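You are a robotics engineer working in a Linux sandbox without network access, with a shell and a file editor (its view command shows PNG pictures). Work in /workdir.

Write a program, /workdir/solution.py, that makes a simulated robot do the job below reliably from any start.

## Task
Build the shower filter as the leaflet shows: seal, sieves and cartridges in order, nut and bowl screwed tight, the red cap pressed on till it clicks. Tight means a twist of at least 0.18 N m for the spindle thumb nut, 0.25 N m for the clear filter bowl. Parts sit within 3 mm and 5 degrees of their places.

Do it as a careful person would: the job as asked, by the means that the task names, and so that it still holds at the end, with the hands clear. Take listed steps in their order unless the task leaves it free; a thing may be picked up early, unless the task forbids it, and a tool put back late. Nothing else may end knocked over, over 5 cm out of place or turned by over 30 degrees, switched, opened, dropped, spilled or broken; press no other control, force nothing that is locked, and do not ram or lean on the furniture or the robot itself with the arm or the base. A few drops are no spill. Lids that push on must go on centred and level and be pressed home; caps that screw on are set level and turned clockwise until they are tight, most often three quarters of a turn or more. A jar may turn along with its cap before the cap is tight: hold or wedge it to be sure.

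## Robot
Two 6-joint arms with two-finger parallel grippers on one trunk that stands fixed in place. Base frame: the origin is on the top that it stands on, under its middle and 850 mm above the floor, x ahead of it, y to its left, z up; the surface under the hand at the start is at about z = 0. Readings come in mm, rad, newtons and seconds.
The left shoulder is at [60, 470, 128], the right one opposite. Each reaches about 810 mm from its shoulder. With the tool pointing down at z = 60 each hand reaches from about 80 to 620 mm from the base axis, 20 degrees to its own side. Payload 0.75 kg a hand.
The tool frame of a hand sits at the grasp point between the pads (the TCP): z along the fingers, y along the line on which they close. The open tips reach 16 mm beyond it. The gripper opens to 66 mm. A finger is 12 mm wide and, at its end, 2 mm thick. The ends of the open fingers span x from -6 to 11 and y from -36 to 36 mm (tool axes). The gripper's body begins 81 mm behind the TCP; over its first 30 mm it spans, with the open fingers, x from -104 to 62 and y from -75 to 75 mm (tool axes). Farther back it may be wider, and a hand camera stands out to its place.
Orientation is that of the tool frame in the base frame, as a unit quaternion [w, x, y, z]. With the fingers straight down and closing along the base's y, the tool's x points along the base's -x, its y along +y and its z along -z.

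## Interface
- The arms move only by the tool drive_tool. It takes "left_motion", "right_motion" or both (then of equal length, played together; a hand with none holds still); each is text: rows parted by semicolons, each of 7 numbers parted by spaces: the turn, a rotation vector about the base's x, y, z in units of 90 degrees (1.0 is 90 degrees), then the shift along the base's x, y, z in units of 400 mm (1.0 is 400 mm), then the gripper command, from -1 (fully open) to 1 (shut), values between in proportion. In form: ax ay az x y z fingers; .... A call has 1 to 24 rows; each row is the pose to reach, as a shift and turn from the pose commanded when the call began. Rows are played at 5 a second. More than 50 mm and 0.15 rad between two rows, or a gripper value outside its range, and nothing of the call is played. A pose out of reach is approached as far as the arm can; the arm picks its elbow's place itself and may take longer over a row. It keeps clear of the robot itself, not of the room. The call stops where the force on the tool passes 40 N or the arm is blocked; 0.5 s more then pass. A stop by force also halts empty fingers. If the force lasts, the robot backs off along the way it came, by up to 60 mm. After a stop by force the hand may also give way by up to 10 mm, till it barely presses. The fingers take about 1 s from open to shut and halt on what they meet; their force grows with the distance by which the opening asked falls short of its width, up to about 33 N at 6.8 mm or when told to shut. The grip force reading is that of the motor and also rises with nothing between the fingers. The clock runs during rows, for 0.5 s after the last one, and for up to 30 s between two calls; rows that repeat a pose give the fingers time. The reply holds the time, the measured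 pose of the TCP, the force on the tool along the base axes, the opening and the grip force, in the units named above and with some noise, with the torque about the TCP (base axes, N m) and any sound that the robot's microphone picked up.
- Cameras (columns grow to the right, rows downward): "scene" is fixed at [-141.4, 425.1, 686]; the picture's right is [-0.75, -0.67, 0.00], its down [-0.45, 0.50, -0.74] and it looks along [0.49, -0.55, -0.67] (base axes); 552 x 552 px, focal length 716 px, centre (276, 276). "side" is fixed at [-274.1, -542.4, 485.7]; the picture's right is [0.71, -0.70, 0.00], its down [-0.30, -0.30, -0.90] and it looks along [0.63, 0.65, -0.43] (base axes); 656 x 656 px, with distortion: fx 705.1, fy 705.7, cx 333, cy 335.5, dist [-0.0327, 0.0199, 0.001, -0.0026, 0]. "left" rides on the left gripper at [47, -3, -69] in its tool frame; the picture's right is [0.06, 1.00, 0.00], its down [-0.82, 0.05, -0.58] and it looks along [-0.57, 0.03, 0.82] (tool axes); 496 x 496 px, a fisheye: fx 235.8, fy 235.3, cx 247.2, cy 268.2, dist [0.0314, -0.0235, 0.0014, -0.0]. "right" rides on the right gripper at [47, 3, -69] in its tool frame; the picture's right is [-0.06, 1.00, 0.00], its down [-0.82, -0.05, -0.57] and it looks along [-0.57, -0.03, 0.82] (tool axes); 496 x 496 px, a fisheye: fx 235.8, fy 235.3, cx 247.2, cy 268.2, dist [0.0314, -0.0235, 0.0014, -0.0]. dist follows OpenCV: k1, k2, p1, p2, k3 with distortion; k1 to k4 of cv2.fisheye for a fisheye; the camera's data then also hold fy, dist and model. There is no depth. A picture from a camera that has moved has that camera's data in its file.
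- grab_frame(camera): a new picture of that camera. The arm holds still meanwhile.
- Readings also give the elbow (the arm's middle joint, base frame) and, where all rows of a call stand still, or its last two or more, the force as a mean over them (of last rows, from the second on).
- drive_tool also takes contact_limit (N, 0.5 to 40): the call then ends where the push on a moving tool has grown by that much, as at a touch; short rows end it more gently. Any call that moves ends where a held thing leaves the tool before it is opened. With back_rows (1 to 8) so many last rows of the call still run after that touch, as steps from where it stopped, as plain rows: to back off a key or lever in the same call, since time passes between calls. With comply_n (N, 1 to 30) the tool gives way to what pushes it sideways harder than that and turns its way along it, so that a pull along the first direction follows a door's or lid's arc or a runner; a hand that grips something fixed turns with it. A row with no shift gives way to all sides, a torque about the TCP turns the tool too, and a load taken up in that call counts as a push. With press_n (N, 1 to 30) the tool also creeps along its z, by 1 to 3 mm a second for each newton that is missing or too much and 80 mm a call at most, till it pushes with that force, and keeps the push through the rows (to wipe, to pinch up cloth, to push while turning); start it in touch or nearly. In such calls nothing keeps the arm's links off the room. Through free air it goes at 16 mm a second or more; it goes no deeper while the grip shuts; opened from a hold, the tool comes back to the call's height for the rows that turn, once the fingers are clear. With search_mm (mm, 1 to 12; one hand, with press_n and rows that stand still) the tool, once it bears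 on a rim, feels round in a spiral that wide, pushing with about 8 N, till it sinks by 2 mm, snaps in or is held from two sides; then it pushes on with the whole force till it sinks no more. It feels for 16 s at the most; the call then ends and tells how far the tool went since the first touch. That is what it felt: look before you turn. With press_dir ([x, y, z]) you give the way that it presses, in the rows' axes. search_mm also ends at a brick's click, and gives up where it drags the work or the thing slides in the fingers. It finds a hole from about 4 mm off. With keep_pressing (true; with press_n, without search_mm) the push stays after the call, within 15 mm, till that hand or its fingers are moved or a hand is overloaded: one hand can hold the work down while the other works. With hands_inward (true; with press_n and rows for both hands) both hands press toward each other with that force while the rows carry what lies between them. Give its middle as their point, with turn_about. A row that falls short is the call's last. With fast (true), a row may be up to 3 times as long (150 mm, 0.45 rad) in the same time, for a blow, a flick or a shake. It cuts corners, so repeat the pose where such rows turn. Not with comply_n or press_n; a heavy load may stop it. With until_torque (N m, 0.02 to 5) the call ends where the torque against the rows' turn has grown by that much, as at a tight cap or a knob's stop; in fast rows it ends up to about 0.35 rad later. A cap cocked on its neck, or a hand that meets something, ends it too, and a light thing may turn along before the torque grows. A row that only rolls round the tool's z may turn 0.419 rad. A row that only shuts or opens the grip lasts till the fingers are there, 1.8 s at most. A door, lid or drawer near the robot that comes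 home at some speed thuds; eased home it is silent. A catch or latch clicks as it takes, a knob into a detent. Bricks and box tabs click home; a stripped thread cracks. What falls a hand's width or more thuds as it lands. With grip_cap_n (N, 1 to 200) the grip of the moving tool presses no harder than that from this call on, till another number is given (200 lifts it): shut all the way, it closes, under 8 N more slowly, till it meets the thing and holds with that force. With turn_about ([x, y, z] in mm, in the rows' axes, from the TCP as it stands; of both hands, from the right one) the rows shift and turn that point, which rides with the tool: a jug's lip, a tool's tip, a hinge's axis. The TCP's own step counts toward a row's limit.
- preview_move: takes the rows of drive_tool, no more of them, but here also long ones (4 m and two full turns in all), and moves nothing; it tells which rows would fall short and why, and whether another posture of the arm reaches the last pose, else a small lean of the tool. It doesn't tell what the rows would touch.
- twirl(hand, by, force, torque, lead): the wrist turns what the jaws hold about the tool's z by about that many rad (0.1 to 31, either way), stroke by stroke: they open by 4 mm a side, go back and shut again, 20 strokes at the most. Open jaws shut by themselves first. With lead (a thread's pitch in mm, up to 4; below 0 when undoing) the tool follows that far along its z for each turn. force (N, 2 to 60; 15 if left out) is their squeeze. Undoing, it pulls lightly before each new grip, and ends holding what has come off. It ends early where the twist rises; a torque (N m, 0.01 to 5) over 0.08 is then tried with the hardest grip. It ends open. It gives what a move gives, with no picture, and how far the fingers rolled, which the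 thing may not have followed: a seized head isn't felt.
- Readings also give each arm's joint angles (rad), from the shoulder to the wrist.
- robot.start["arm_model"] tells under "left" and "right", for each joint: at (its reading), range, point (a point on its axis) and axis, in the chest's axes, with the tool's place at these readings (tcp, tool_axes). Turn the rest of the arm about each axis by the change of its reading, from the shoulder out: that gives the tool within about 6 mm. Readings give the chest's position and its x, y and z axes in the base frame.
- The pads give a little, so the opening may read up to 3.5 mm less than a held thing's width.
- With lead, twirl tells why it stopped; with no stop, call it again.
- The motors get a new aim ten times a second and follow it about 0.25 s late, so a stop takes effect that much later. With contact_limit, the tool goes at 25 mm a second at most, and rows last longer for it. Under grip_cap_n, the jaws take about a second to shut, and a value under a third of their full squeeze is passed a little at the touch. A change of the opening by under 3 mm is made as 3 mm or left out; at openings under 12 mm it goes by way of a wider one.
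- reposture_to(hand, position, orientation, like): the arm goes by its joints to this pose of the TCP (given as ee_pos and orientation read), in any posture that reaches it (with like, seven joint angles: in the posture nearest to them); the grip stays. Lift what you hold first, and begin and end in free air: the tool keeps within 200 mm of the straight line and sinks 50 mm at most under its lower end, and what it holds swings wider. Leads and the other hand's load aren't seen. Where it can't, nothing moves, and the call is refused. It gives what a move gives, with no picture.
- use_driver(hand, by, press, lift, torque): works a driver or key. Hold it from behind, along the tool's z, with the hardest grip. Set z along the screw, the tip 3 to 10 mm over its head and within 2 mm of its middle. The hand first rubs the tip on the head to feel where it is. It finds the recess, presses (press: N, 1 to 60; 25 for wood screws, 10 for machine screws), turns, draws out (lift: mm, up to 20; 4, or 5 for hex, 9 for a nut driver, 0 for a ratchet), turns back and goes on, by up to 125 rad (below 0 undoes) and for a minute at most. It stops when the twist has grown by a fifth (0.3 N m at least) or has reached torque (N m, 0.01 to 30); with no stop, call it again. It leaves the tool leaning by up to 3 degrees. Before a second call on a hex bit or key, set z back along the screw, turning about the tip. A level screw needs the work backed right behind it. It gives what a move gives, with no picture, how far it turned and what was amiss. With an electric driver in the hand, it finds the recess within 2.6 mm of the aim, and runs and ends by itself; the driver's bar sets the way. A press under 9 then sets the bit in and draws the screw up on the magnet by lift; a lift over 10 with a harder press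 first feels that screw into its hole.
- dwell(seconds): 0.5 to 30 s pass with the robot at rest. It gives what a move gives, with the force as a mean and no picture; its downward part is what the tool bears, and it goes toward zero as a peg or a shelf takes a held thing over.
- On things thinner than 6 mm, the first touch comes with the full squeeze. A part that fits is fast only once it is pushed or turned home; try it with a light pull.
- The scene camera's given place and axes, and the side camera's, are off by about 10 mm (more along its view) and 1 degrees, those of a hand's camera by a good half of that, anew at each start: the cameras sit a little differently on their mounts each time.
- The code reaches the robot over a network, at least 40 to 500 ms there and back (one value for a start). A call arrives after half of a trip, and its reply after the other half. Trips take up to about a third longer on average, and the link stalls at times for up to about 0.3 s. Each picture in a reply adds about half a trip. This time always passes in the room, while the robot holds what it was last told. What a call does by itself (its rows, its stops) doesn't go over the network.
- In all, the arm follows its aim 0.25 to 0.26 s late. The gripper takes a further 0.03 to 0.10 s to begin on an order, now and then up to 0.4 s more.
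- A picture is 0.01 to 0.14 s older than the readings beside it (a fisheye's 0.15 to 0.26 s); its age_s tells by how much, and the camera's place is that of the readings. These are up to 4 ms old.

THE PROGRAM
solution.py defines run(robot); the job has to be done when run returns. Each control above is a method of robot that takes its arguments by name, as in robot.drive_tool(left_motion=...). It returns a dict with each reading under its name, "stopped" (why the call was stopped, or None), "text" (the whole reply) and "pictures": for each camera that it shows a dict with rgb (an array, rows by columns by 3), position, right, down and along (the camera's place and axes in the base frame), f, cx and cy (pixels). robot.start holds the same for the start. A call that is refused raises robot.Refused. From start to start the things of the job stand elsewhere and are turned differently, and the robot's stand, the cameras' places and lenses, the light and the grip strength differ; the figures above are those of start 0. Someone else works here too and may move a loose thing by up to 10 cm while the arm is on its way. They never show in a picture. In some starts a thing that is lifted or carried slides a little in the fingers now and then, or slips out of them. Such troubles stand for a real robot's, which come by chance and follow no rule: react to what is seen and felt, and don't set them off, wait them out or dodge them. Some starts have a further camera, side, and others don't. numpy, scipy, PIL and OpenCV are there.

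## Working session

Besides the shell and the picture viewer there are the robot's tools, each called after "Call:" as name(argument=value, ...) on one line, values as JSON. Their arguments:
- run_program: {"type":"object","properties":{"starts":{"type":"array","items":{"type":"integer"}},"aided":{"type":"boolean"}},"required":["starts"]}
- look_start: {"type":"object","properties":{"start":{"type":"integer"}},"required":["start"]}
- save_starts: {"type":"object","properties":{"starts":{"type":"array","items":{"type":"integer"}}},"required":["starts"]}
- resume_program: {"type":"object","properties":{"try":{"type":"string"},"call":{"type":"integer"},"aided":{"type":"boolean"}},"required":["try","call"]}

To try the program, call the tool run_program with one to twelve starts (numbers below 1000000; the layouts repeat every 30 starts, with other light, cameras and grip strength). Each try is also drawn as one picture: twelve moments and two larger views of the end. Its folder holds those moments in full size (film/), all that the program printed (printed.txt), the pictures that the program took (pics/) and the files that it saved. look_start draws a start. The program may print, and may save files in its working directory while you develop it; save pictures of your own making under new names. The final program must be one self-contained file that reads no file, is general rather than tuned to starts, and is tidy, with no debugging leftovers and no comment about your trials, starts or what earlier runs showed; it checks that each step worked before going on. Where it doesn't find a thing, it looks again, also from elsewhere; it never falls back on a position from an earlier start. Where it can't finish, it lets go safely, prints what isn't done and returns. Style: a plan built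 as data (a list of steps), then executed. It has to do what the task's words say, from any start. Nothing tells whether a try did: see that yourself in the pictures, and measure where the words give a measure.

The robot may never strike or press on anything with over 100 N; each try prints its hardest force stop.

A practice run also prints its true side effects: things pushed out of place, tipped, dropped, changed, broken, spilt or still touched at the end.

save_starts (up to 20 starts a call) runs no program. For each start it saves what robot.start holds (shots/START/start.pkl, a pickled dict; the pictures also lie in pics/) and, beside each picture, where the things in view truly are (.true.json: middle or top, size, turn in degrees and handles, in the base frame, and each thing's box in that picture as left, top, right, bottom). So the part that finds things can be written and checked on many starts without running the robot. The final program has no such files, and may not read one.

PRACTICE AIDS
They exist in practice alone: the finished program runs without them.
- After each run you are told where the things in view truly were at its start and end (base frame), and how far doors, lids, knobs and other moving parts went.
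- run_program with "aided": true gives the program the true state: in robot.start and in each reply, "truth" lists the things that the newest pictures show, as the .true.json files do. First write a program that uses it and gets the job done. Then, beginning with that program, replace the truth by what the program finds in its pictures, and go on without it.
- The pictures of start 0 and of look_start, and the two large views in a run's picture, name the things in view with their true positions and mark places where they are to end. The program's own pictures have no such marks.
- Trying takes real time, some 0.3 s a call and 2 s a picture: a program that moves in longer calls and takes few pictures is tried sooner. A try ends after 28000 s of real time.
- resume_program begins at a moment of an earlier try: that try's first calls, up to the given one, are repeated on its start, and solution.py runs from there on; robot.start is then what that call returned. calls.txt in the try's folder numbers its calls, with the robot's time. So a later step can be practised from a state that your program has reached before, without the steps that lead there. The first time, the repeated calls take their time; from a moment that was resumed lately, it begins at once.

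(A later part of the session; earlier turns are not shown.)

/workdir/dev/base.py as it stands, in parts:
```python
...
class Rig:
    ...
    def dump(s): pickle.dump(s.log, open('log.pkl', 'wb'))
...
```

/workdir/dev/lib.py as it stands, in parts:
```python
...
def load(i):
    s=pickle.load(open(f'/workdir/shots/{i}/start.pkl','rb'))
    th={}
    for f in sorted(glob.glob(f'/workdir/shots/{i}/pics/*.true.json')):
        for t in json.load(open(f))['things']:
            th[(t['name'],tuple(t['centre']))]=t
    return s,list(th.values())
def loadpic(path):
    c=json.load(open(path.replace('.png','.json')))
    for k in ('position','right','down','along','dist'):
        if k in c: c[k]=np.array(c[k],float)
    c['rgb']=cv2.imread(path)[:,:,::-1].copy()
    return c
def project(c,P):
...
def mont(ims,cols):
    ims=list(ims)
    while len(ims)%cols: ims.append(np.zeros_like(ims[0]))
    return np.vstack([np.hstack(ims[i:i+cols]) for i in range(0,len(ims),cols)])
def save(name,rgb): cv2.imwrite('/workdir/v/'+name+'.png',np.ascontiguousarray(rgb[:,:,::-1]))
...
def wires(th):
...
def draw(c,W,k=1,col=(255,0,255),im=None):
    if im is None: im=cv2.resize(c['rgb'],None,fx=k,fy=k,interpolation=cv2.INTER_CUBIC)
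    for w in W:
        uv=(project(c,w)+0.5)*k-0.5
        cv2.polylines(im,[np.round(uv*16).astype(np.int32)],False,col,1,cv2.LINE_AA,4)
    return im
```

```bash
cd /workdir; sed -n 2,58p runs/004_start1/printed.txt | sed 's/None//; s/right//' | cut -c1-100; python3 - <<'E'
import pickle
L=pickle.load(open('/workdir/runs/004_start1/log.pkl','rb'))
for n,kw,o in L:
    ls=[l for l in o['text'].split('\n') if not any(l.startswith(p) for p in ('t:','left_','right_','chest','taken')) and 'joints allow' not in l]
    if ls: print(o.get('t'),ls,o.get('left_joint angles'))
E
```

```text
 [290. -70. 220.] err [-2.7 -1.5  7.9] [0.23 0.11 0.  ]  F [0.3, 1.8, 2.4] 2.9
 [290. -70. 223.] err [-2.5 -1.5  2.7] [-0.11  0.34  0.  ]  F [-2.6, -6.2, -3.7] 3.8
 [290. -70. 226.] err [-2.5 -1.2  1.8] [-0.11  0.34  0.  ]  F [-3.2, -4.6, -1.8] 4.7
 [290. -70. 229.] err [-2.3 -1.2  2.3] [-0.11  0.34  0.  ]  F [-3.8, -6.1, -3.5] 5.6
 [290. -70. 232.] err [-2.4 -1.4  2.4] [-0.11  0.34  0.  ]  F [-3.7, -5.4, -2.9] 6.5
 [290. -70. 229.] err [-2.  -0.9  5.4] [0.11 0.23 0.  ]  F [1.4, 1.3, 2.7] 7.4
 [290. -70. 226.] err [-1.9 -0.9  4.2] [-0.11  0.34  0.  ]  F [0.6, 0.9, 2.3] 8.3
 [290. -70. 223.] err [-1.8 -0.4  3.1] [-0.23  0.34  0.  ]  F [0.9, 3.0, 1.3] 9.2
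 [290. -70. 220.] err [-1.6 -0.3  2.6] [-0.23  0.46 -0.11]  F [2.0, 2.3, 3.3] 10.1
 [290. -70. 217.] err [-1.6 -0.3  2.1] [-0.34  0.46 -0.11]  F [1.5, 2.5, 2.1] 11.0
 [290. -70. 214.] err [-1.3 -0.2  1.8] [-0.34  0.46 -0.11]  F [1.6, 2.2, 2.7] 11.9
 [290. -70. 211.] err [-1.2  0.2  1.9] [-0.34  0.46 -0.11]  F [1.1, 2.6, 1.6] 12.8
 [290. -70. 208.] err [-1.3  0.   1.5] [-0.46  0.46 -0.11]  F [1.1, 3.7, 2.3] 13.7
 [290. -70. 211.] err [-1.5 -0.3 -1.6] [-0.46  0.46 -0.11]  F [-1.6, -1.8, -0.7] 14.6
 [290. -70. 214.] err [-1.8 -1.2 -3.3] [-0.69  0.57 -0.11]  F [-2.5, -3.7, -2.7] 15.5
 [290. -70. 217.] err [-1.5 -0.9 -2.7] [-0.57  0.57 -0.11]  F [-2.4, -4.1, -2.2] 16.4
 [290. -70. 220.] err [-1.7 -1.1 -1.4] [-0.57  0.46 -0.11]  F [-1.7, -3.8, -3.3] 17.3
 [293. -70. 220.] err [-2.3 -1.4  1.7] [-0.34  0.46 -0.11]  F [-3.7, -6.0, -2.9] 18.2
 [296. -70. 220.] err [-2.7 -1.8  3.4] [-0.11  0.34  0.  ]  F [-3.5, -5.3, -2.7] 19.1
 [299. -70. 220.] err [-2.7 -1.6  2.5] [-0.11  0.34  0.  ]  F [-4.0, -5.6, -2.6] 20.0
 [302. -70. 220.] err [-3.1 -2.   2.6] [-0.11  0.34  0.  ]  F [-3.8, -6.3, -2.8] 20.9
 [299. -70. 220.] err [ 0.3 -2.2  2.6] [-0.11  0.34  0.  ]  F [-1.4, -2.8, -0.4] 21.8
 [296. -70. 220.] err [ 0.9 -1.1  2.3] [-0.23  0.34  0.11]  F [1.6, 2.7, 1.9] 22.6
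 [293. -70. 220.] err [ 0.6 -1.  -0.6] [-0.57  0.46  0.11]  F [1.2, 4.0, 2.7] 23.5
 [290. -70. 220.] err [ 1.  -0.3 -3. ] [-0.8   0.69  0.11]  F [2.1, 3.8, 1.7] 24.4
 [287. -70. 220.] err [ 0.8 -0.2 -6.1] [-1.26  0.92  0.11]  F [3.9, 5.2, 2.7] 25.3
 [284. -70. 220.] err [ 1.6  0.4 -7.7] [-1.37  1.03  0.11]  F [2.3, 5.3, 2.5] 26.2
 [281. -70. 220.] err [  1.7   1.1 -10.2] [-1.72  1.15  0.11]  F [3.8, 6.7, 3.0] 27.1
 [278. -70. 220.] err [  1.8   1.1 -10.1] [-1.72  1.15  0.11]  F [3.4, 7.3, 2.4] 28.0
 [281. -70. 220.] err [ -1.   1. -10.] [-1.72  1.15  0.  ]  F [2.7, 3.7, -0.1] 28.9
 [284. -70. 220.] err [-1.4 -0.3 -9.8] [-1.72  1.15 -0.11]  F [0.6, 0.3, -0.2] 29.8
 [287. -70. 220.] err [-1.7  0.  -7.1] [-1.26  0.92  0.  ]  F [-2.2, -2.2, -2.2] 30.7
 [290. -70. 220.] err [-2.4 -0.5 -5.2] [-1.03  0.69 -0.11]  F [-2.4, -2.9, -2.4] 31.6
 [290. -67. 220.] err [-1.3 -1.8 -0.5] [-0.46  0.34 -0.11]  F [-4.0, -4.8, -3.0] 32.5
 [290. -64. 220.] err [-0.7 -2.8  2.7] [-0.11  0.23  0.  ]  F [-3.3, -5.2, -3.4] 33.4
 [290. -61. 220.] err [-0.4 -2.8  2.6] [-0.11  0.23  0.11]  F [-4.2, -6.2, -2.5] 34.3
 [290. -58. 220.] err [-0.3 -2.9  3. ] [-0.23  0.23  0.11]  F [-3.1, -6.0, -4.1] 35.2
 [290. -61. 220.] err [-0.7 -0.1  2.3] [-0.34  0.34  0.11]  F [1.2, 2.2, 2.1] 36.1
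 [290. -64. 220.] err [-1.4  0.9 -3.7] [-0.92  0.69  0.11]  F [2.4, 4.0, 2.3] 37.0
 [290. -67. 220.] err [-0.3  1.4 -9.1] [-1.49  1.03 -0.11]  F [4.0, 6.3, 2.3] 37.9
 [290. -70. 220.] err [ -0.9   2.1 -11.7] [-1.83  1.15 -0.11]  F [3.7, 6.4, 2.3] 38.8
 [290. -73. 220.] err [ -0.7   1.9 -10.9] [-1.83  1.15 -0.11]  F [3.8, 5.7, 2.0] 39.7
 [290. -76. 220.] err [ -0.2   1.8 -10.9] [-1.72  1.15 -0.11]  F [3.8, 5.9, 2.5] 40.6
 [290. -79. 220.] err [ -0.8   2.5 -11.1] [-1.72  1.15 -0.11]  F [4.1, 6.4, 1.3] 41.5
 [290. -82. 220.] err [-0.2  2.4 -9.8] [-1.72  1.15 -0.11]  F [3.9, 6.1, 1.8] 42.4
 [290. -79. 220.] err [-0.2 -0.6 -9.6] [-1.6   1.15 -0.11]  F [0.0, -0.2, -0.9] 43.3
 [290. -76. 220.] err [ 0.  -1.7 -6.4] [-1.15  0.8   0.  ]  F [-1.1, -2.1, -3.3] 44.2
 [290. -73. 220.] err [-0.1 -2.5 -0.8] [-0.46  0.46  0.11]  F [-1.8, -5.0, -3.2] 45.1
 [290. -70. 220.] err [-0.4 -3.2  2.8] [-0.23  0.34  0.11]  F [-3.1, -5.5, -3.1] 46.0
 [290. -70. 180.] err [ 0.3 -2.3  4.8] [-0.34  0.34  0.11]  F [1.2, 2.7, 1.8] 46.9
 [290. -70. 220.] err [-0.4 -3.2 -1.1] [-0.34  0.34  0.11]  F [-2.1, -4.4, -2.1] 47.8
[-0.4 -3.   0.4] 49.5
[-0.4 -2.7  0.7] 52.2
[-0.6 -2.4  0.9] 55.9
[-0.7 -2.2  0.9] 60.5
 [ 264.1 -247.1  195.8] err [ 0.3 -0.1  0.2] [-0.72  1.44 -0.3 ]  F [2.4, 3.9, 1.4] 63.0
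 [ 246.1 -110.1  247.1] err [-1.  -2.9  2.7] [-0.09  0.35  0.25]  F [-2.4, -4.1, -3.1] 66.0
109.2 ['left hand out of reach, approached as far as the arm can: row 1 (row 1: the arm is stretched; short by 16.0 mm and 0.017 rad)'] [1.124, 0.782, 0.0, 0.284, 0.005, 2.08, 0.606]
```

```bash
cd /workdir; cat > dev/kin.py <<'E'
import numpy as np
from scipy.spatial.transform import Rotation as Rot
def rot(v): return Rot.from_rotvec(v).as_matrix()
def rvec(R): return Rot.from_matrix(R).as_rotvec()
def qmat(q): return Rot.from_quat([q[1], q[2], q[3], q[0]]).as_matrix()
J=[0,1,3,4,5,6]
class Chain:
    def __init__(s,start,h):
        m=start['arm_model'][h]; c=np.array([0,0,128.])
        s.at=np.array(m['at'])[J]; s.pt=np.array(m['point'])[J]+c; s.ax=np.array(m['axis'])[J]; s.ax/=np.linalg.norm(s.ax,axis=1)[:,None]
        s.p=np.array(m['tcp'])+c; s.R=np.array(m['tool_axes']).T; s.rng=np.array(m['range'])[J]
        u,_,v=np.linalg.svd(s.R); s.R=u@v
    def fk(s,q,full=False):
        R=np.eye(3);t=np.zeros(3);A=[];P=[]
        for i in range(6):
            A.append(R@s.ax[i]);P.append(R@s.pt[i]+t)
            r=rot(s.ax[i]*(q[i]-s.at[i])); t=t+R@(s.pt[i]-r@s.pt[i]); R=R@r
        p=R@s.p+t
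        if full: return p,R@s.R,np.array(A),np.array(P)
        return p,R@s.R
    def ik(s,p,R,q):
        q=np.array(q,float)
        for _ in range(30):
            p0,R0,A,P=s.fk(q,True)
            e=np.r_[p-p0,200*rvec(R@R0.T)]
            if np.abs(e).max()<1e-3: break
            Jm=np.vstack([np.cross(A,p0-P).T,200*A.T])
            d=np.linalg.solve(Jm.T@Jm+1*np.eye(6),Jm.T@e); q+=d*min(1,0.4/np.abs(d).max())
        return q,np.abs(e).max()
E
cat > /tmp/a.py <<'E'
import sys; sys.path.insert(0,'/workdir/dev')
from kin import *; import pickle
np.set_printoptions(precision=2,suppress=True,linewidth=200)
L=pickle.load(open('runs/004_start1/log.pkl','rb'))
st=L[0][2]
C={h:Chain(st,h) for h in ('left','right')}
for h in C:
    print(C[h].fk(np.zeros(6),True))
E=[]
prev=None
for n,kw,o in L[1:]:
    if 'cmd' not in o: continue
    h,p,R=o['cmd']; q=np.array(o[h+'_joint angles'])[J]
    p1,R1=C[h].fk(q)
    E.append(np.r_[p1-o[h+'_ee_pos'],np.degrees(rvec(R1@qmat(o[h+'_orientation']).T))])
    if h=='right' and o['t']>60:
        qc,_=C[h].ik(p,R,q); 
        print(np.round((q-qc)*1000),np.round((qc-prev)*1000))
    if h=='right': prev=C[h].ik(p,R,q)[0]
E=np.array(E); print(E.mean(0),E.std(0),np.abs(E).max(0))
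E
python3 /tmp/a.py
```

```text
(array([119.27, 469.94, 927.78]), array([[ 1.,  0., -0.],
       [-0.,  1., -0.],
       [ 0.,  0.,  1.]]), array([[ 0.,  0., -1.],
       [-0.,  1.,  0.],
       [-0.,  1.,  0.],
       [ 0.,  0., -1.],
       [-0.,  1.,  0.],
       [ 0.,  0., -1.]]), array([[ 60.  , 470.  ,  80.  ],
       [ 60.  , 470.  , 128.  ],
       [119.53, 469.93, 428.01],
       [119.48, 469.93, 628.01],
       [119.44, 469.96, 727.97],
       [119.39, 469.93, 832.77]]))
(array([ 119.59, -470.01,  927.73]), array([[ 1., -0., -0.],
       [ 0.,  1., -0.],
       [ 0.,  0.,  1.]]), array([[ 0.,  0.,  1.],
       [-0.,  1.,  0.],
       [-0.,  1.,  0.],
       [ 0.,  0.,  1.],
       [-0.,  1.,  0.],
       [ 0., -0.,  1.]]), array([[  60.  , -470.  ,   80.  ],
       [  60.  , -470.  ,  128.  ],
       [ 119.58, -469.96,  428.02],
       [ 119.62, -470.02,  627.98],
       [ 119.6 , -470.03,  728.01],
       [ 119.6 , -470.03,  832.72]]))
[ -7.  17. -18.   9.  28.  -4.] [ -219.  -548.   786.    -1.  -238. -1002.]
[-2. -7.  2.  4. 10. -8.] [ 264.  342. -577.    1.  235. 1206.]
[ -2.   4. -14.   1.  17.  -0.] [  56.  483. -747.   -0.  265. -169.]
[  2.  17. -15.   2.  20.  -2.] [-195. -755. 1212.   -0. -456.  -47.]
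[  1. -14.  11.  -4.   4.  -6.] [ 308.  269. -281. -261.   41.  657.]
[-0. 23. -4.  5. 15. -4.] [ -143.  -208.    63.   185.  -116. -1376.]
[-3. -6.  2.  9. 11. -4.] [ -15.  293. -190.   48.   35.  -31.]
[ -3.  15. -14.   9.   9. -15.] [ 150. -410.  395. -306.  -73.  807.]
[  3. -10.   0.  -1.  13.  -7.] [ -46.  143. -113.  167.   71.   31.]
[-4. -3. -7.  8. 27. -3.] [ -295.    83.   -60.   204.   -28. -1535.]
[ -1.  20. -19.   7.  33.  -2.] [ -31. -237.  311.   52. -184.  -16.]
[ -4.  12. -31.   6.  23.   2.] [  134.   831. -1351.    67.   867.  1211.]
[ -3.  31. -21.  11.  23.  -5.] [-210. -667.  974. -151. -387. -719.]
[ -5.   9. -17.   9.  25.   1.] [ 290.   -3.   43.  -19.  -46. -283.]
[-3. -5. -7. 13. 20.  1.] [ -16.   89. -123.  -53.  113. -225.]
[ -4.  26. -20.   6.  27. -13.] [-205.  -68.  192.   55.  -21.  392.]
[ -5.  15. -23.   6.  13. -13.] [ -90. -528.  328.   13.  -45.  837.]
[ 0.05 -0.02 -0.03 -0.   -0.02  0.  ] [0.27 0.25 0.34 0.07 0.06 0.06] [0.96 0.73 0.84 0.15 0.16 0.17]
```

```bash
cd /workdir; cat > dev/fit0.py <<'E'
import sys; sys.path.insert(0,'/workdir/dev')
from lib import *; from kin import *
from scipy.optimize import least_squares
from scipy.ndimage import map_coordinates
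def cam_with(c,x):
    d=dict(c); R=rot(x[3:6]); d['position']=c['position']+x[:3]
    for k in ('right','down','along'): d[k]=R@c[k]
    return d
def tray_pts(t,C,L=190,W=160,rc=8,zt=12,zb=0,step=5):
    a=np.radians(t[2]);u=np.array([np.cos(a),np.sin(a),0]);v=np.array([-u[1],u[0],0]);c=np.array([t[0],t[1],0])
    P=[];M=[]
    for m,tt,d,l in ((u,v,L/2,W/2),(-u,v,L/2,W/2),(v,u,W/2,L/2),(-v,u,W/2,L/2)):
        for s in np.arange(-l+12,l-11.9,step): P.append(c+m*d+tt*s);M.append(m)
    P=np.array(P);M=np.array(M)
    near=((C-P)*M).sum(1)>0
    P[:,2]=np.where(near,zb,zt)
    return P,M,near
def ring_pts(c,r,z,n=24):
    a=np.arange(n)*2*np.pi/n; M=np.stack([np.cos(a),np.sin(a),0*a],1)
    return np.array([c[0],c[1],z])+r*M,M
def normals(c,P,M):
    T=np.cross([0,0,1.],M); uv=project(c,P); t=project(c,P+0.1*T)-uv; t/=np.linalg.norm(t,axis=1)[:,None]
    n=np.stack([t[:,1],-t[:,0]],1); s=np.sign(((project(c,P+0.1*M)-uv)*n).sum(1)); return uv,n*s[:,None]
def profile(img,uv,n,w):
    s=np.arange(-w,w+0.01,0.5); xy=(uv[:,None]+s[None,:,None]*n[:,None]).astype(np.float32)
    return s,cv2.remap(img,xy[...,0],xy[...,1],cv2.INTER_LINEAR)
def peak(s,g):
    i=np.clip(g.argmax(1),1,g.shape[1]-2);r=np.arange(len(g));a,b,c=g[r,i-1],g[r,i],g[r,i+1]
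    d=np.clip(0.5*(a-c)/np.minimum(a-2*b+c,-1e-9),-1,1); return s[i]+0.5*d,b
def valid(c,uv): return np.hypot(uv[:,0]-c['cx'],uv[:,1]-c['cy'])<255
def tray_edges(c,img,t,w):
    P,M,near=tray_pts(t,c['position']); uv,n=normals(c,P,M)
    s,pr=profile(img,uv,n,w+1.5); ch=pr[...,0]-pr[...,1]
    g=ch[:,4:]-ch[:,:-4]; off,st=peak(s[2:-2],g)
    k=np.clip(np.round((off+w+1.5)*2).astype(int),0,len(s)-1); r=np.arange(len(P))
    ins=ch[r,np.clip(k-5,0,len(s)-1)]; out=ch[r,np.clip(k+5,0,len(s)-1)]
    ok=(st>12)&(ins<-5)&(out>10)&valid(c,uv)&(np.abs(off)<w-0.3)
    return P[ok],M[ok],(uv+n*off[:,None])[ok],n[ok],near[ok]
def fit_cam(c,th,x0=None):
    img=cv2.GaussianBlur(c['rgb'].astype(np.float32),(0,0),0.7)
    trays=[(t['centre'][0],t['centre'][1],t['yaw']) for t in th if 'tray' in t['name']]
    x=np.zeros(6) if x0 is None else x0.copy()
    for w in (30,20,10,5,3):
        cc=cam_with(c,x); E=[tray_edges(cc,img,t,w) for t in trays]
        P,M,uv,n,near=[np.concatenate(z) for z in zip(*E)]
        f=lambda y:np.r_[((project(cam_with(c,y),P)-uv)*n).sum(1),y[:3]/10*w/10,y[3:]/0.07*w/10]
        x=least_squares(f,x,loss='cauchy',f_scale=w/6,x_scale=[1,1,1,.004,.004,.004]).x
    return x,E,f(x)[:-6]
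def run_pics(d):
    L=pickle.load(open(d+'/log.pkl','rb')); fs=sorted(f for f in glob.glob(d+'/pics/*.png') if '000_' not in f)
    G=[]; last=L[0][2]
    for n,kw,o in L:
        if 'left_ee_pos' in o: last=o
        if n=='grab_frame': G.append((kw['camera'],last))
    return L,[(h,o,loadpic(f)) for (h,o),f in zip(G,fs)]
if __name__=='__main__':
    np.set_printoptions(precision=2,suppress=True,linewidth=200)
    for st in (0,1,2):
        s,th=load(st); L,G=run_pics(f'runs/004_start{st}'); out=[];ims=[]
        for h,o,c in G:
            x,E,r=fit_cam(c,th); out.append((h,o,c,x,E))
            Rt=qmat(o[h+'_orientation'])
            if st==1: print(h,np.round(o[h+'_ee_pos']),x[:3],np.degrees(x[3:]),np.degrees(Rt.T@x[3:]),[len(e[0]) for e in E],np.median(np.abs(r)).round(2))
            ims.append(draw(cam_with(c,x),wires(th))[:330])
        pickle.dump(out,open(f'/tmp/cal{st}.pkl','wb'))
        if st==1: save('m',mont(ims[::3],4))
E
python3 dev/fit0.py
```

```text
right [ 264. -247.  196.] [-4.55 14.87 -0.08] [ 0.59 -5.55  2.63] [ 3.55 -4.34 -2.58] [49, 110] 0.08
right [ 245. -113.  250.] [-8.22 17.45 -0.43] [ 1.76 -5.89  1.66] [-2.64 -5.56 -1.66] [117, 91] 0.2
right [268.  -9. 244.] [-9.72 13.98 -0.49] [ 2.6  -5.3   0.76] [-2.26 -5.45 -0.74] [97, 99] 0.2
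right [ 247. -204.  206.] [-10.83  15.08  -4.75] [ 0.93 -7.18  2.32] [-1.45 -7.13 -2.21] [80, 98] 0.2
right [ 229. -109.  203.] [-12.19  22.05  -3.01] [ 1.42 -6.4   2.61] [-4.4  -5.31 -1.51] [64, 84] 0.27
right [ 243. -125.  251.] [-23.63  17.86  -5.57] [ 1.87 -8.19  2.18] [ 4.07 -7.03 -3.07] [82, 57] 0.1
right [265. -75. 200.] [-12.06  12.3   -7.09] [ 2.94 -6.5   2.9 ] [ 2.47 -6.57 -3.16] [76, 37] 0.15
right [ 228. -160.  242.] [-15.7   17.46   2.48] [ 2.34 -6.32  3.36] [-2.09 -6.7  -2.71] [117, 103] 0.17
right [ 219. -140.  224.] [-10.77  18.37   2.23] [ 2.26 -5.63  2.95] [-2.16 -5.85 -2.57] [79, 109] 0.17
right [ 292. -157.  208.] [-21.35  15.44  -1.81] [ 1.07 -7.98  2.29] [ 7.25 -2.99 -2.94] [110, 56] 0.19
right [ 262. -196.  195.] [-9.88 14.5   2.34] [ 0.93 -6.09  2.44] [ 5.04 -2.53 -3.49] [113, 65] 0.17
right [289. -51. 248.] [-5.5  23.25 -5.2 ] [ 1.37 -4.31  0.2 ] [ 0.01 -4.52 -0.2 ] [76, 104] 0.24
right [ 296. -221.  247.] [-4.27 15.45 -1.48] [ 0.47 -5.24  1.88] [ 3.38 -4.16 -1.57] [5, 110] 0.07
right [ 218. -169.  241.] [-17.29  16.45  -2.33] [ 2.07 -6.19  1.82] [ 5.57 -3.6  -1.41] [112, 109] 0.14
right [ 234. -168.  250.] [-16.78  15.8   -1.95] [ 1.96 -5.81  2.12] [ 5.95 -2.28 -1.24] [115, 108] 0.18
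right [ 262. -232.  215.] [-7.95 15.64 -3.88] [ 0.92 -5.45  2.37] [ 4.33 -3.97 -1.27] [62, 108] 0.09
left [277. 237. 250.] [0.63 5.96 2.27] [-2.51  2.6   2.49] [ 0.36  3.61 -2.47] [124, 0] 0.07
left [277.  19. 244.] [ 1.03  1.08 -1.11] [-0.15  2.23  1.26] [ 1.21  1.89 -1.25] [124, 60] 0.2
left [282.   5. 244.] [ 1.78  0.34 -0.7 ] [0.09 2.09 0.87] [ 0.96  1.86 -0.87] [124, 66] 0.2
left [242.  84. 224.] [1.88 3.6  0.64] [-0.76  2.81  2.27] [ 2.08  2.14 -2.17] [112, 15] 0.1
left [243. -12. 201.] [6.11 2.84 3.06] [-0.45  3.03  1.38] [ 0.92  3.01 -1.17] [87, 52] 0.13
left [263. 104. 227.] [2.51 3.56 0.69] [-1.09  2.83  2.36] [ 0.06  3.09 -2.28] [115, 39] 0.08
left [286. 185. 239.] [-1.63  4.09  0.14] [-1.72  2.36  2.14] [ 1.97  1.94 -2.33] [124, 79] 0.26
left [226. 301. 202.] [2.2  1.02 2.97] [-1.29  2.94  2.98] [ 2.85  2.32 -2.38] [79, 45] 0.15
left [228. 232. 238.] [-8.73  4.19 -3.42] [-1.59  1.24  2.18] [ 1.77  0.99 -2.17] [110, 53] 0.19
left [244. 197. 215.] [-0.88 -1.93  1.65] [-0.61  3.2   2.88] [ 1.85  1.55 -3.62] [124, 38] 0.11
left [271. 104. 217.] [3.8  3.98 1.22] [-0.93  2.82  2.46] [ 2.62  2.01 -1.98] [111, 8] 0.07
left [226.  74. 197.] [-2.06  3.51 -1.59] [-0.59  2.33  2.41] [ 1.24  1.89 -2.55] [109, 34] 0.18
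left [296. 230. 239.] [ 3.76 -0.85  1.51] [-1.15  3.31  2.37] [ 3.14  0.31 -2.82] [124, 78] 0.17
left [287. 208. 222.] [2.02 1.18 2.36] [-1.39  3.04  2.59] [ 1.4   2.93 -2.72] [124, 55] 0.11
left [226.  29. 220.] [ 1.84  2.   -0.56] [-0.02  2.52  1.82] [ 2.45  0.97 -1.66] [116, 104] 0.17
left [275. 152. 187.] [-0.12  0.93 -0.82] [-0.56  2.54  2.6 ] [ 2.62 -0.31 -2.56] [119, 112] 0.19
```

View /workdir/v/m.png

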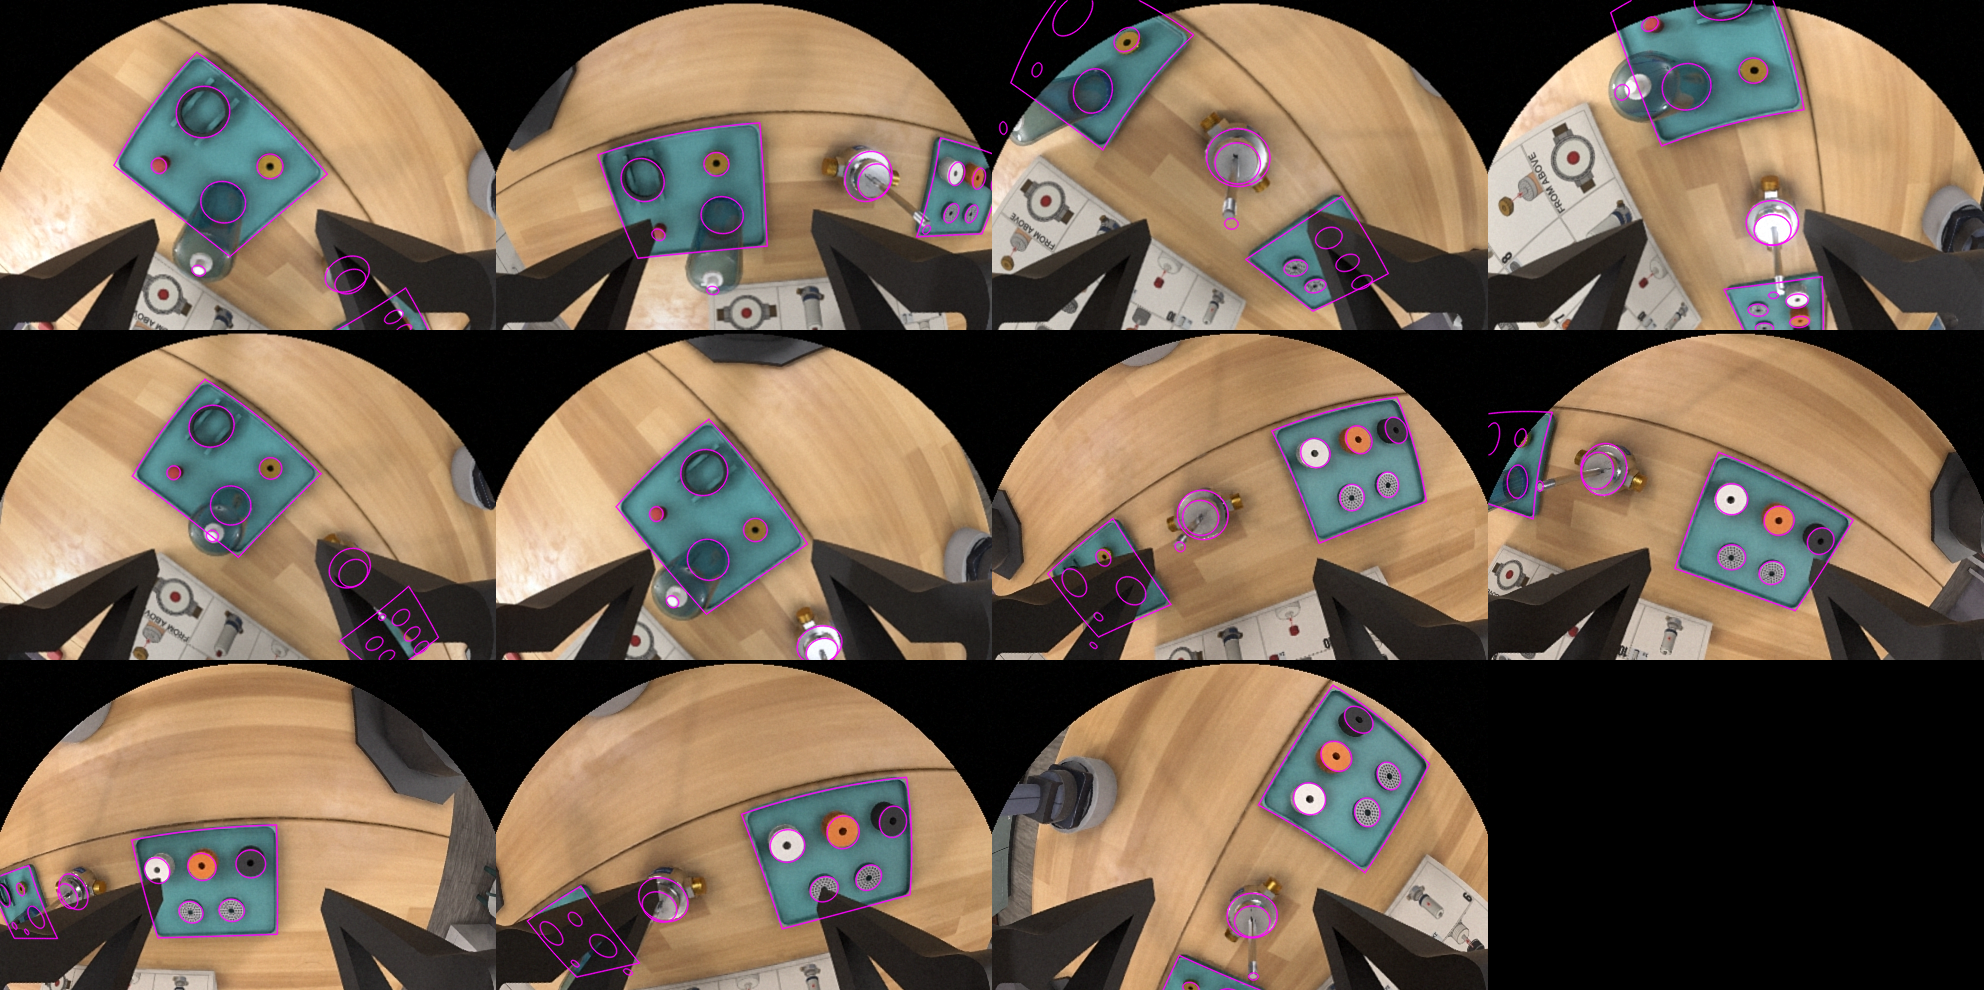

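```bash
cd /workdir; cat > dev/ba0.py <<'E'
import sys; sys.path.insert(0,'/workdir/dev')
from fit0 import *
np.set_printoptions(precision=2,suppress=True,linewidth=220)
def setup(st):
    s,th=load(st); D=pickle.load(open(f'/tmp/cal{st}.pkl','rb')); C={h:Chain(s,h) for h in ('left','right')}
    trays=[(t['centre'][0],t['centre'][1],t['yaw']) for t in th if 'tray' in t['name']]
    return s,th,D,C,trays
def traypts(E,t0,dt,shape):
    P,M,uv,n,near=E; P=P.copy(); c=np.array([t0[0],t0[1],0])
    P=P+M*np.where(near,shape[1],shape[0])[:,None]; P[:,2]+=np.where(near,shape[3],shape[2])
    return (P-c)@rot([0,0,dt[2]]).T+c+[dt[0],dt[1],0]
def solve(st,mode):
    s,th,D,C,trays=setup(st)
    N=len(D)
    def unpack(y):
        return y[:6].reshape(2,3),y[6:11],y[11:16],y[16:]
    def camera(i,y):
        h,o,c,x,E=D[i]; _,_,K,z=unpack(y)
        if mode=='free': cc=cam_with(c,x+z[6*i:6*i+6])
        else:
            a=z[:24] if h=='left' else z[24:48]
            q=np.array(o[h+'_joint angles'])[J]; p,R,A,Pj=C[h].fk(q,True)
            p=c['position']; 
            tau=np.cross(A,p-Pj)[:,2]/400
            dq=a[:6]+a[18:24]*tau
            p2,R2=C[h].fk(q+dq); p1,R1=C[h].fk(q)
            Rc=R2@R1.T; pos=p2+Rc@(c['position']-p1)+R2@a[6:9]; Rc=rot(R2@a[9:12])@Rc
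            pos=pos+a[12:15]+np.cross(a[15:18],pos-Pj[1]); Rc=rot(a[15:18])@Rc
            cc=cam_with(c,np.r_[pos-c['position'],rvec(Rc)])
        cc['f']=cc['f']+K[0];cc['fy']=cc['fy']+K[0];cc['cx']+=K[1];cc['cy']+=K[2];cc['dist']=cc['dist']+[K[3],K[4],0,0]
        return cc
    def res(y,split=False):
        dt,sh,K,z=unpack(y); r=[]
        for i in range(N):
            cc=camera(i,y); E=D[i][4]
            r.append(np.concatenate([((project(cc,traypts(e,t,d,sh))-e[2])*e[3]).sum(1)+sh[4] for e,t,d in zip(E,trays,dt) if len(e[0])]))
        if split: return r
        pri=[(dt/[.3,.3,.005]).ravel(),sh/[1,1,1,2,.5],K/KS]
        if mode!='free':
            S=np.r_[[.05]*6,[5]*3,[.01]*3,[BS]*3,[BR]*3,[SG]*6]; pri.append(z/np.r_[S,S])
        else: pri.append(z/np.tile([20,20,20,.1,.1,.1],N))
        return np.concatenate(r+[0.3*np.concatenate(pri)])
    y=np.zeros(16+(6*N if mode=='free' else 48))
    if mode!='free': y=least_squares(res,y,x_scale='jac',max_nfev=8,loss='soft_l1',f_scale=3).x
    y=least_squares(res,y,loss='cauchy',f_scale=0.4,x_scale='jac',max_nfev=15).x
    r=res(y,True); dt,sh,K,z=unpack(y)
    print(st,mode,'med',np.median(np.abs(np.concatenate(r))).round(3),'shape',sh,'K',K*[1,1,1,100,100],'dt',dt.ravel()*[1,1,57,1,1,57])
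    if mode!='free':
        print(np.array([np.median(np.abs(a)) for a in r]))
        for a in (z[:24],z[24:]): print(' dq',np.degrees(a[:6]),'cam',a[6:9],np.degrees(a[9:12]),'base',a[12:15],np.degrees(a[15:18]),'sag',np.degrees(a[18:]))
    return [camera(i,y) for i in range(N)],D,C
KS=np.array([2,2,2,.01,.01]);BS=5;BR=.01;SG=.02
if __name__=='__main__':
    for st in (0,1,2):
        cams,D,C=solve(st,'free'); pickle.dump(cams,open(f'/tmp/free{st}.pkl','wb'))
        solve(st,'model')
E
time python3 dev/ba0.py
```

```text
0 free med 0.099 shape [ 1.08  0.43 -0.58  2.8  -0.29] K [-0.37  0.45 -0.67 -0.26  0.14] dt [-0.04 -1.91  0.09  0.05  0.41  0.17]
0 model med 0.165 shape [ 0.13 -0.21 -0.4   4.38  0.07] K [-0.46 -0.14  0.11  0.01 -0.06] dt [-0.14  0.05  0.05 -0.02 -0.03  0.17]
[0.16 0.12 0.23 0.1  0.14 0.16 0.22 0.13 0.21 0.14 0.1  0.19 0.09 0.16 0.16 0.11 0.22 2.85 0.35 0.16 0.22 0.16 0.24 0.17 0.12 0.14 0.19 0.12 0.17 0.2  0.13 0.14]
 dq [ 0.61  0.57  0.34 -2.86  0.56  1.54] cam [-4.04 -4.76  5.75] [-0.2   0.25 -0.02] base [3.59 0.66 1.  ] [-0.28 -0.31 -0.36] sag [ 0.    0.13  0.4  -1.02 -1.11  5.34]
 dq [ 0.25  0.6   0.48 -1.09 -0.38  0.79] cam [ 3.52  3.28 -7.84] [ 0.   -0.55  0.22] base [1.8  0.91 0.97] [ 0.29 -0.65  0.  ] sag [-0.   -0.2   0.18 -0.1   0.05 -0.33]
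1 free med 0.095 shape [-0.39 -0.77 -0.36  3.61  0.19] K [-0.44  0.1  -0.47 -0.16  0.05] dt [ 1.29 -0.08 -0.16  2.83  0.07  0.13]
1 model med 0.15 shape [-0.07 -0.41  1.15  6.02  0.22] K [-0.28 -0.18 -0.22 -0.04 -0.05] dt [ 1.13  0.56 -0.16  2.75 -0.08  0.11]
[0.26 0.1  0.25 0.25 0.13 0.22 0.1  0.13 0.25 0.12 0.29 0.14 0.09 0.32 0.21 0.16 0.08 0.09 0.12 0.13 0.13 0.08 0.15 0.13 0.21 0.1  0.13 0.11 0.17 0.12 0.16 0.2 ]
 dq [-0.53  0.03  0.36  2.87 -0.05  0.65] cam [-3.02  2.97 -1.44] [ 0.42  0.67 -0.73] base [ 1.34  2.12 -0.09] [-0.26 -0.58  0.52] sag [ 0.   -0.09 -0.32  0.07  1.12 19.69]
 dq [ 0.73 -0.32 -0.1  -3.93 -3.93 -0.3 ] cam [-5.36  4.32 -9.31] [-0.   -0.35 -0.47] base [-11.01   2.5   -6.15] [-0.21  0.32  0.71] sag [-0.   -0.16  0.41  1.98  2.59  7.15]
2 free med 0.111 shape [ 0.03 -0.27 -0.39  4.27 -0.03] K [ 0.45 -0.26 -1.86 -0.23 -0.08] dt [ 0.89 -0.2  -0.05  0.1   0.19 -0.05]
2 model med 0.155 shape [-0.12 -0.3  -0.16  5.79  0.28] K [-0.03 -0.21 -0.45 -0.25  0.06] dt [ 0.11  0.05  0.11 -0.18 -0.01 -0.07]
[0.12 0.16 0.14 0.15 0.15 0.13 0.21 0.13 0.14 0.14 0.15 0.23 0.15 0.13 0.17 0.12 0.1  0.19 0.23 0.1  0.15 0.18 0.19 0.12 0.25 0.11 0.13 0.19 0.18 0.16 0.19 0.18]
 dq [ 0.66  0.22  0.19 -3.54 -1.93 -1.63] cam [-5.73 -2.31  7.23] [ 0.02 -0.08  0.02] base [-6.69 -5.82 -1.42] [ 0.11 -0.49 -0.23] sag [ 0.   -0.14  0.4  -0.32 -0.17 11.04]
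 dq [-0.32  0.42 -0.38  1.   -0.12 -2.57] cam [ 3.15  1.03 -1.12] [-0.57 -0.5  -0.11] base [-3.36 -1.32 -1.14] [ 0.29 -0.32  0.  ] sag [  0.     0.11  -0.16   0.32   0.71 -21.9 ]
real	1m24.370s
user	1m39.931s
sys	0m0.296s
```

```bash
cd /workdir; cat > /tmp/a.py <<'E'
import sys; sys.path.insert(0,'/workdir/dev')
from kin import *; import pickle
np.set_printoptions(precision=2,suppress=True,linewidth=200)
for st in (0,1,2):
  L=pickle.load(open(f'runs/004_start{st}/log.pkl','rb'))
  C={h:Chain(L[0][2],h) for h in ('left','right')}
  E=[];T=[];D=[];prev=None
  for n,kw,o in L[1:]:
    if 'cmd' not in o or o['cmd'][0]!='right': continue
    if 'reach' in o['text']: break
    h,p,R=o['cmd']; q=np.array(o[h+'_joint angles'])[J]
    p1,R1,A,P=C[h].fk(q,True)
    tau=(np.cross(A,(p1-P)/1000)@np.array(o[h+'_contact_force']))+A@np.array(o[h+'_moment'])
    qc,_=C[h].ik(p,R,q); E.append((q-qc)*1000);T.append(tau);D.append(q-(q if prev is None else prev));prev=q
  E=np.array(E);T=np.array(T);D=np.array(D)
  print('start',st,len(E))
  for j in range(6):
    a,b=np.polyfit(T[:,j],E[:,j],1); up=D[:,j]>0.003; dn=D[:,j]<-0.003
    print(j,'mrad/Nm %.1f off %.1f rms %.1f'%(a,b,np.std(E[:,j]-a*T[:,j]-b)),' up e %.1f+-%.1f tau %.2f  down e %.1f+-%.1f tau %.2f'%(E[up,j].mean(),E[up,j].std(),T[up,j].mean(),E[dn,j].mean(),E[dn,j].std(),T[dn,j].mean()))
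E
python3 /tmp/a.py 2>/dev/null
```

```text
start 0 53
0 mrad/Nm 0.9 off 0.1 rms 2.7  up e -2.3+-2.0 tau -0.09  down e 2.7+-2.0 tau -0.04
1 mrad/Nm -9.5 off 15.8 rms 12.2  up e 1.0+-1.9 tau 0.64  down e 36.6+-5.2 tau -0.43
2 mrad/Nm 4.7 off -15.1 rms 5.4  up e -22.9+-3.0 tau -1.51  down e -6.1+-4.9 tau 1.70
3 mrad/Nm -2.4 off -1.0 rms 1.4  up e 7.1+-0.0 tau -0.09  down e -3.7+-0.0 tau -0.22
4 mrad/Nm -2.8 off 17.7 rms 4.6  up e 13.6+-3.7 tau 1.11  down e 21.6+-3.3 tau -0.95
5 mrad/Nm 54.2 off -0.1 rms 2.7  up e -3.2+-2.1 tau -0.01  down e 2.9+-1.1 tau 0.01
start 1 68
0 mrad/Nm -2.2 off -0.6 rms 2.8  up e -3.3+-1.5 tau 0.05  down e -0.5+-2.9 tau 0.06
1 mrad/Nm -6.1 off 8.8 rms 13.0  up e -4.9+-5.8 tau 0.63  down e 24.4+-8.1 tau -0.02
2 mrad/Nm 4.4 off -8.0 rms 6.0  up e -14.3+-3.6 tau -1.28  down e -0.3+-7.7 tau 1.64
3 mrad/Nm 1.1 off 3.3 rms 2.6  up e 6.1+-2.7 tau 0.06  down e 7.2+-5.7 tau 0.02
4 mrad/Nm -3.4 off 15.1 rms 5.0  up e 10.8+-4.5 tau 1.05  down e 19.2+-5.1 tau -0.69
5 mrad/Nm 71.3 off -0.9 rms 4.2  up e -6.7+-4.3 tau -0.02  down e 0.1+-2.9 tau 0.01
start 2 68
0 mrad/Nm 1.0 off 0.4 rms 3.4  up e -2.3+-2.6 tau 0.02  down e 1.9+-3.5 tau 0.14
1 mrad/Nm -7.4 off 19.2 rms 14.1  up e -3.7+-6.5 tau 0.41  down e 27.0+-6.5 tau -0.09
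2 mrad/Nm 4.3 off -15.9 rms 6.3  up e -23.0+-4.4 tau -1.55  down e -10.2+-7.1 tau 1.31
3 mrad/Nm 10.1 off 0.0 rms 3.6  up e 5.3+-4.0 tau 0.10  down e 5.2+-6.5 tau 0.05
4 mrad/Nm -3.3 off 19.5 rms 5.3  up e 16.0+-4.1 tau 0.71  down e 24.9+-5.2 tau -1.00
5 mrad/Nm 68.4 off -2.4 rms 3.3  up e -6.1+-3.1 tau -0.01  down e 0.3+-3.2 tau 0.01
```

```bash
cd /workdir; cat > /tmp/a.py <<'E'
import sys; sys.path.insert(0,'/workdir/dev')
from lib import *
ims=[]
for i,h in ((7,'left'),(10,'right')):
    s,th=load(i); im=s['pictures'][h]['rgb'][190:450]
    im=(255*(im/255.)**0.55).astype(np.uint8)
    ims.append(cv2.resize(im,None,fx=3,fy=3,interpolation=cv2.INTER_CUBIC))
save('m',np.vstack(ims))
E
python3 /tmp/a.py
```

```text
(no output)
```

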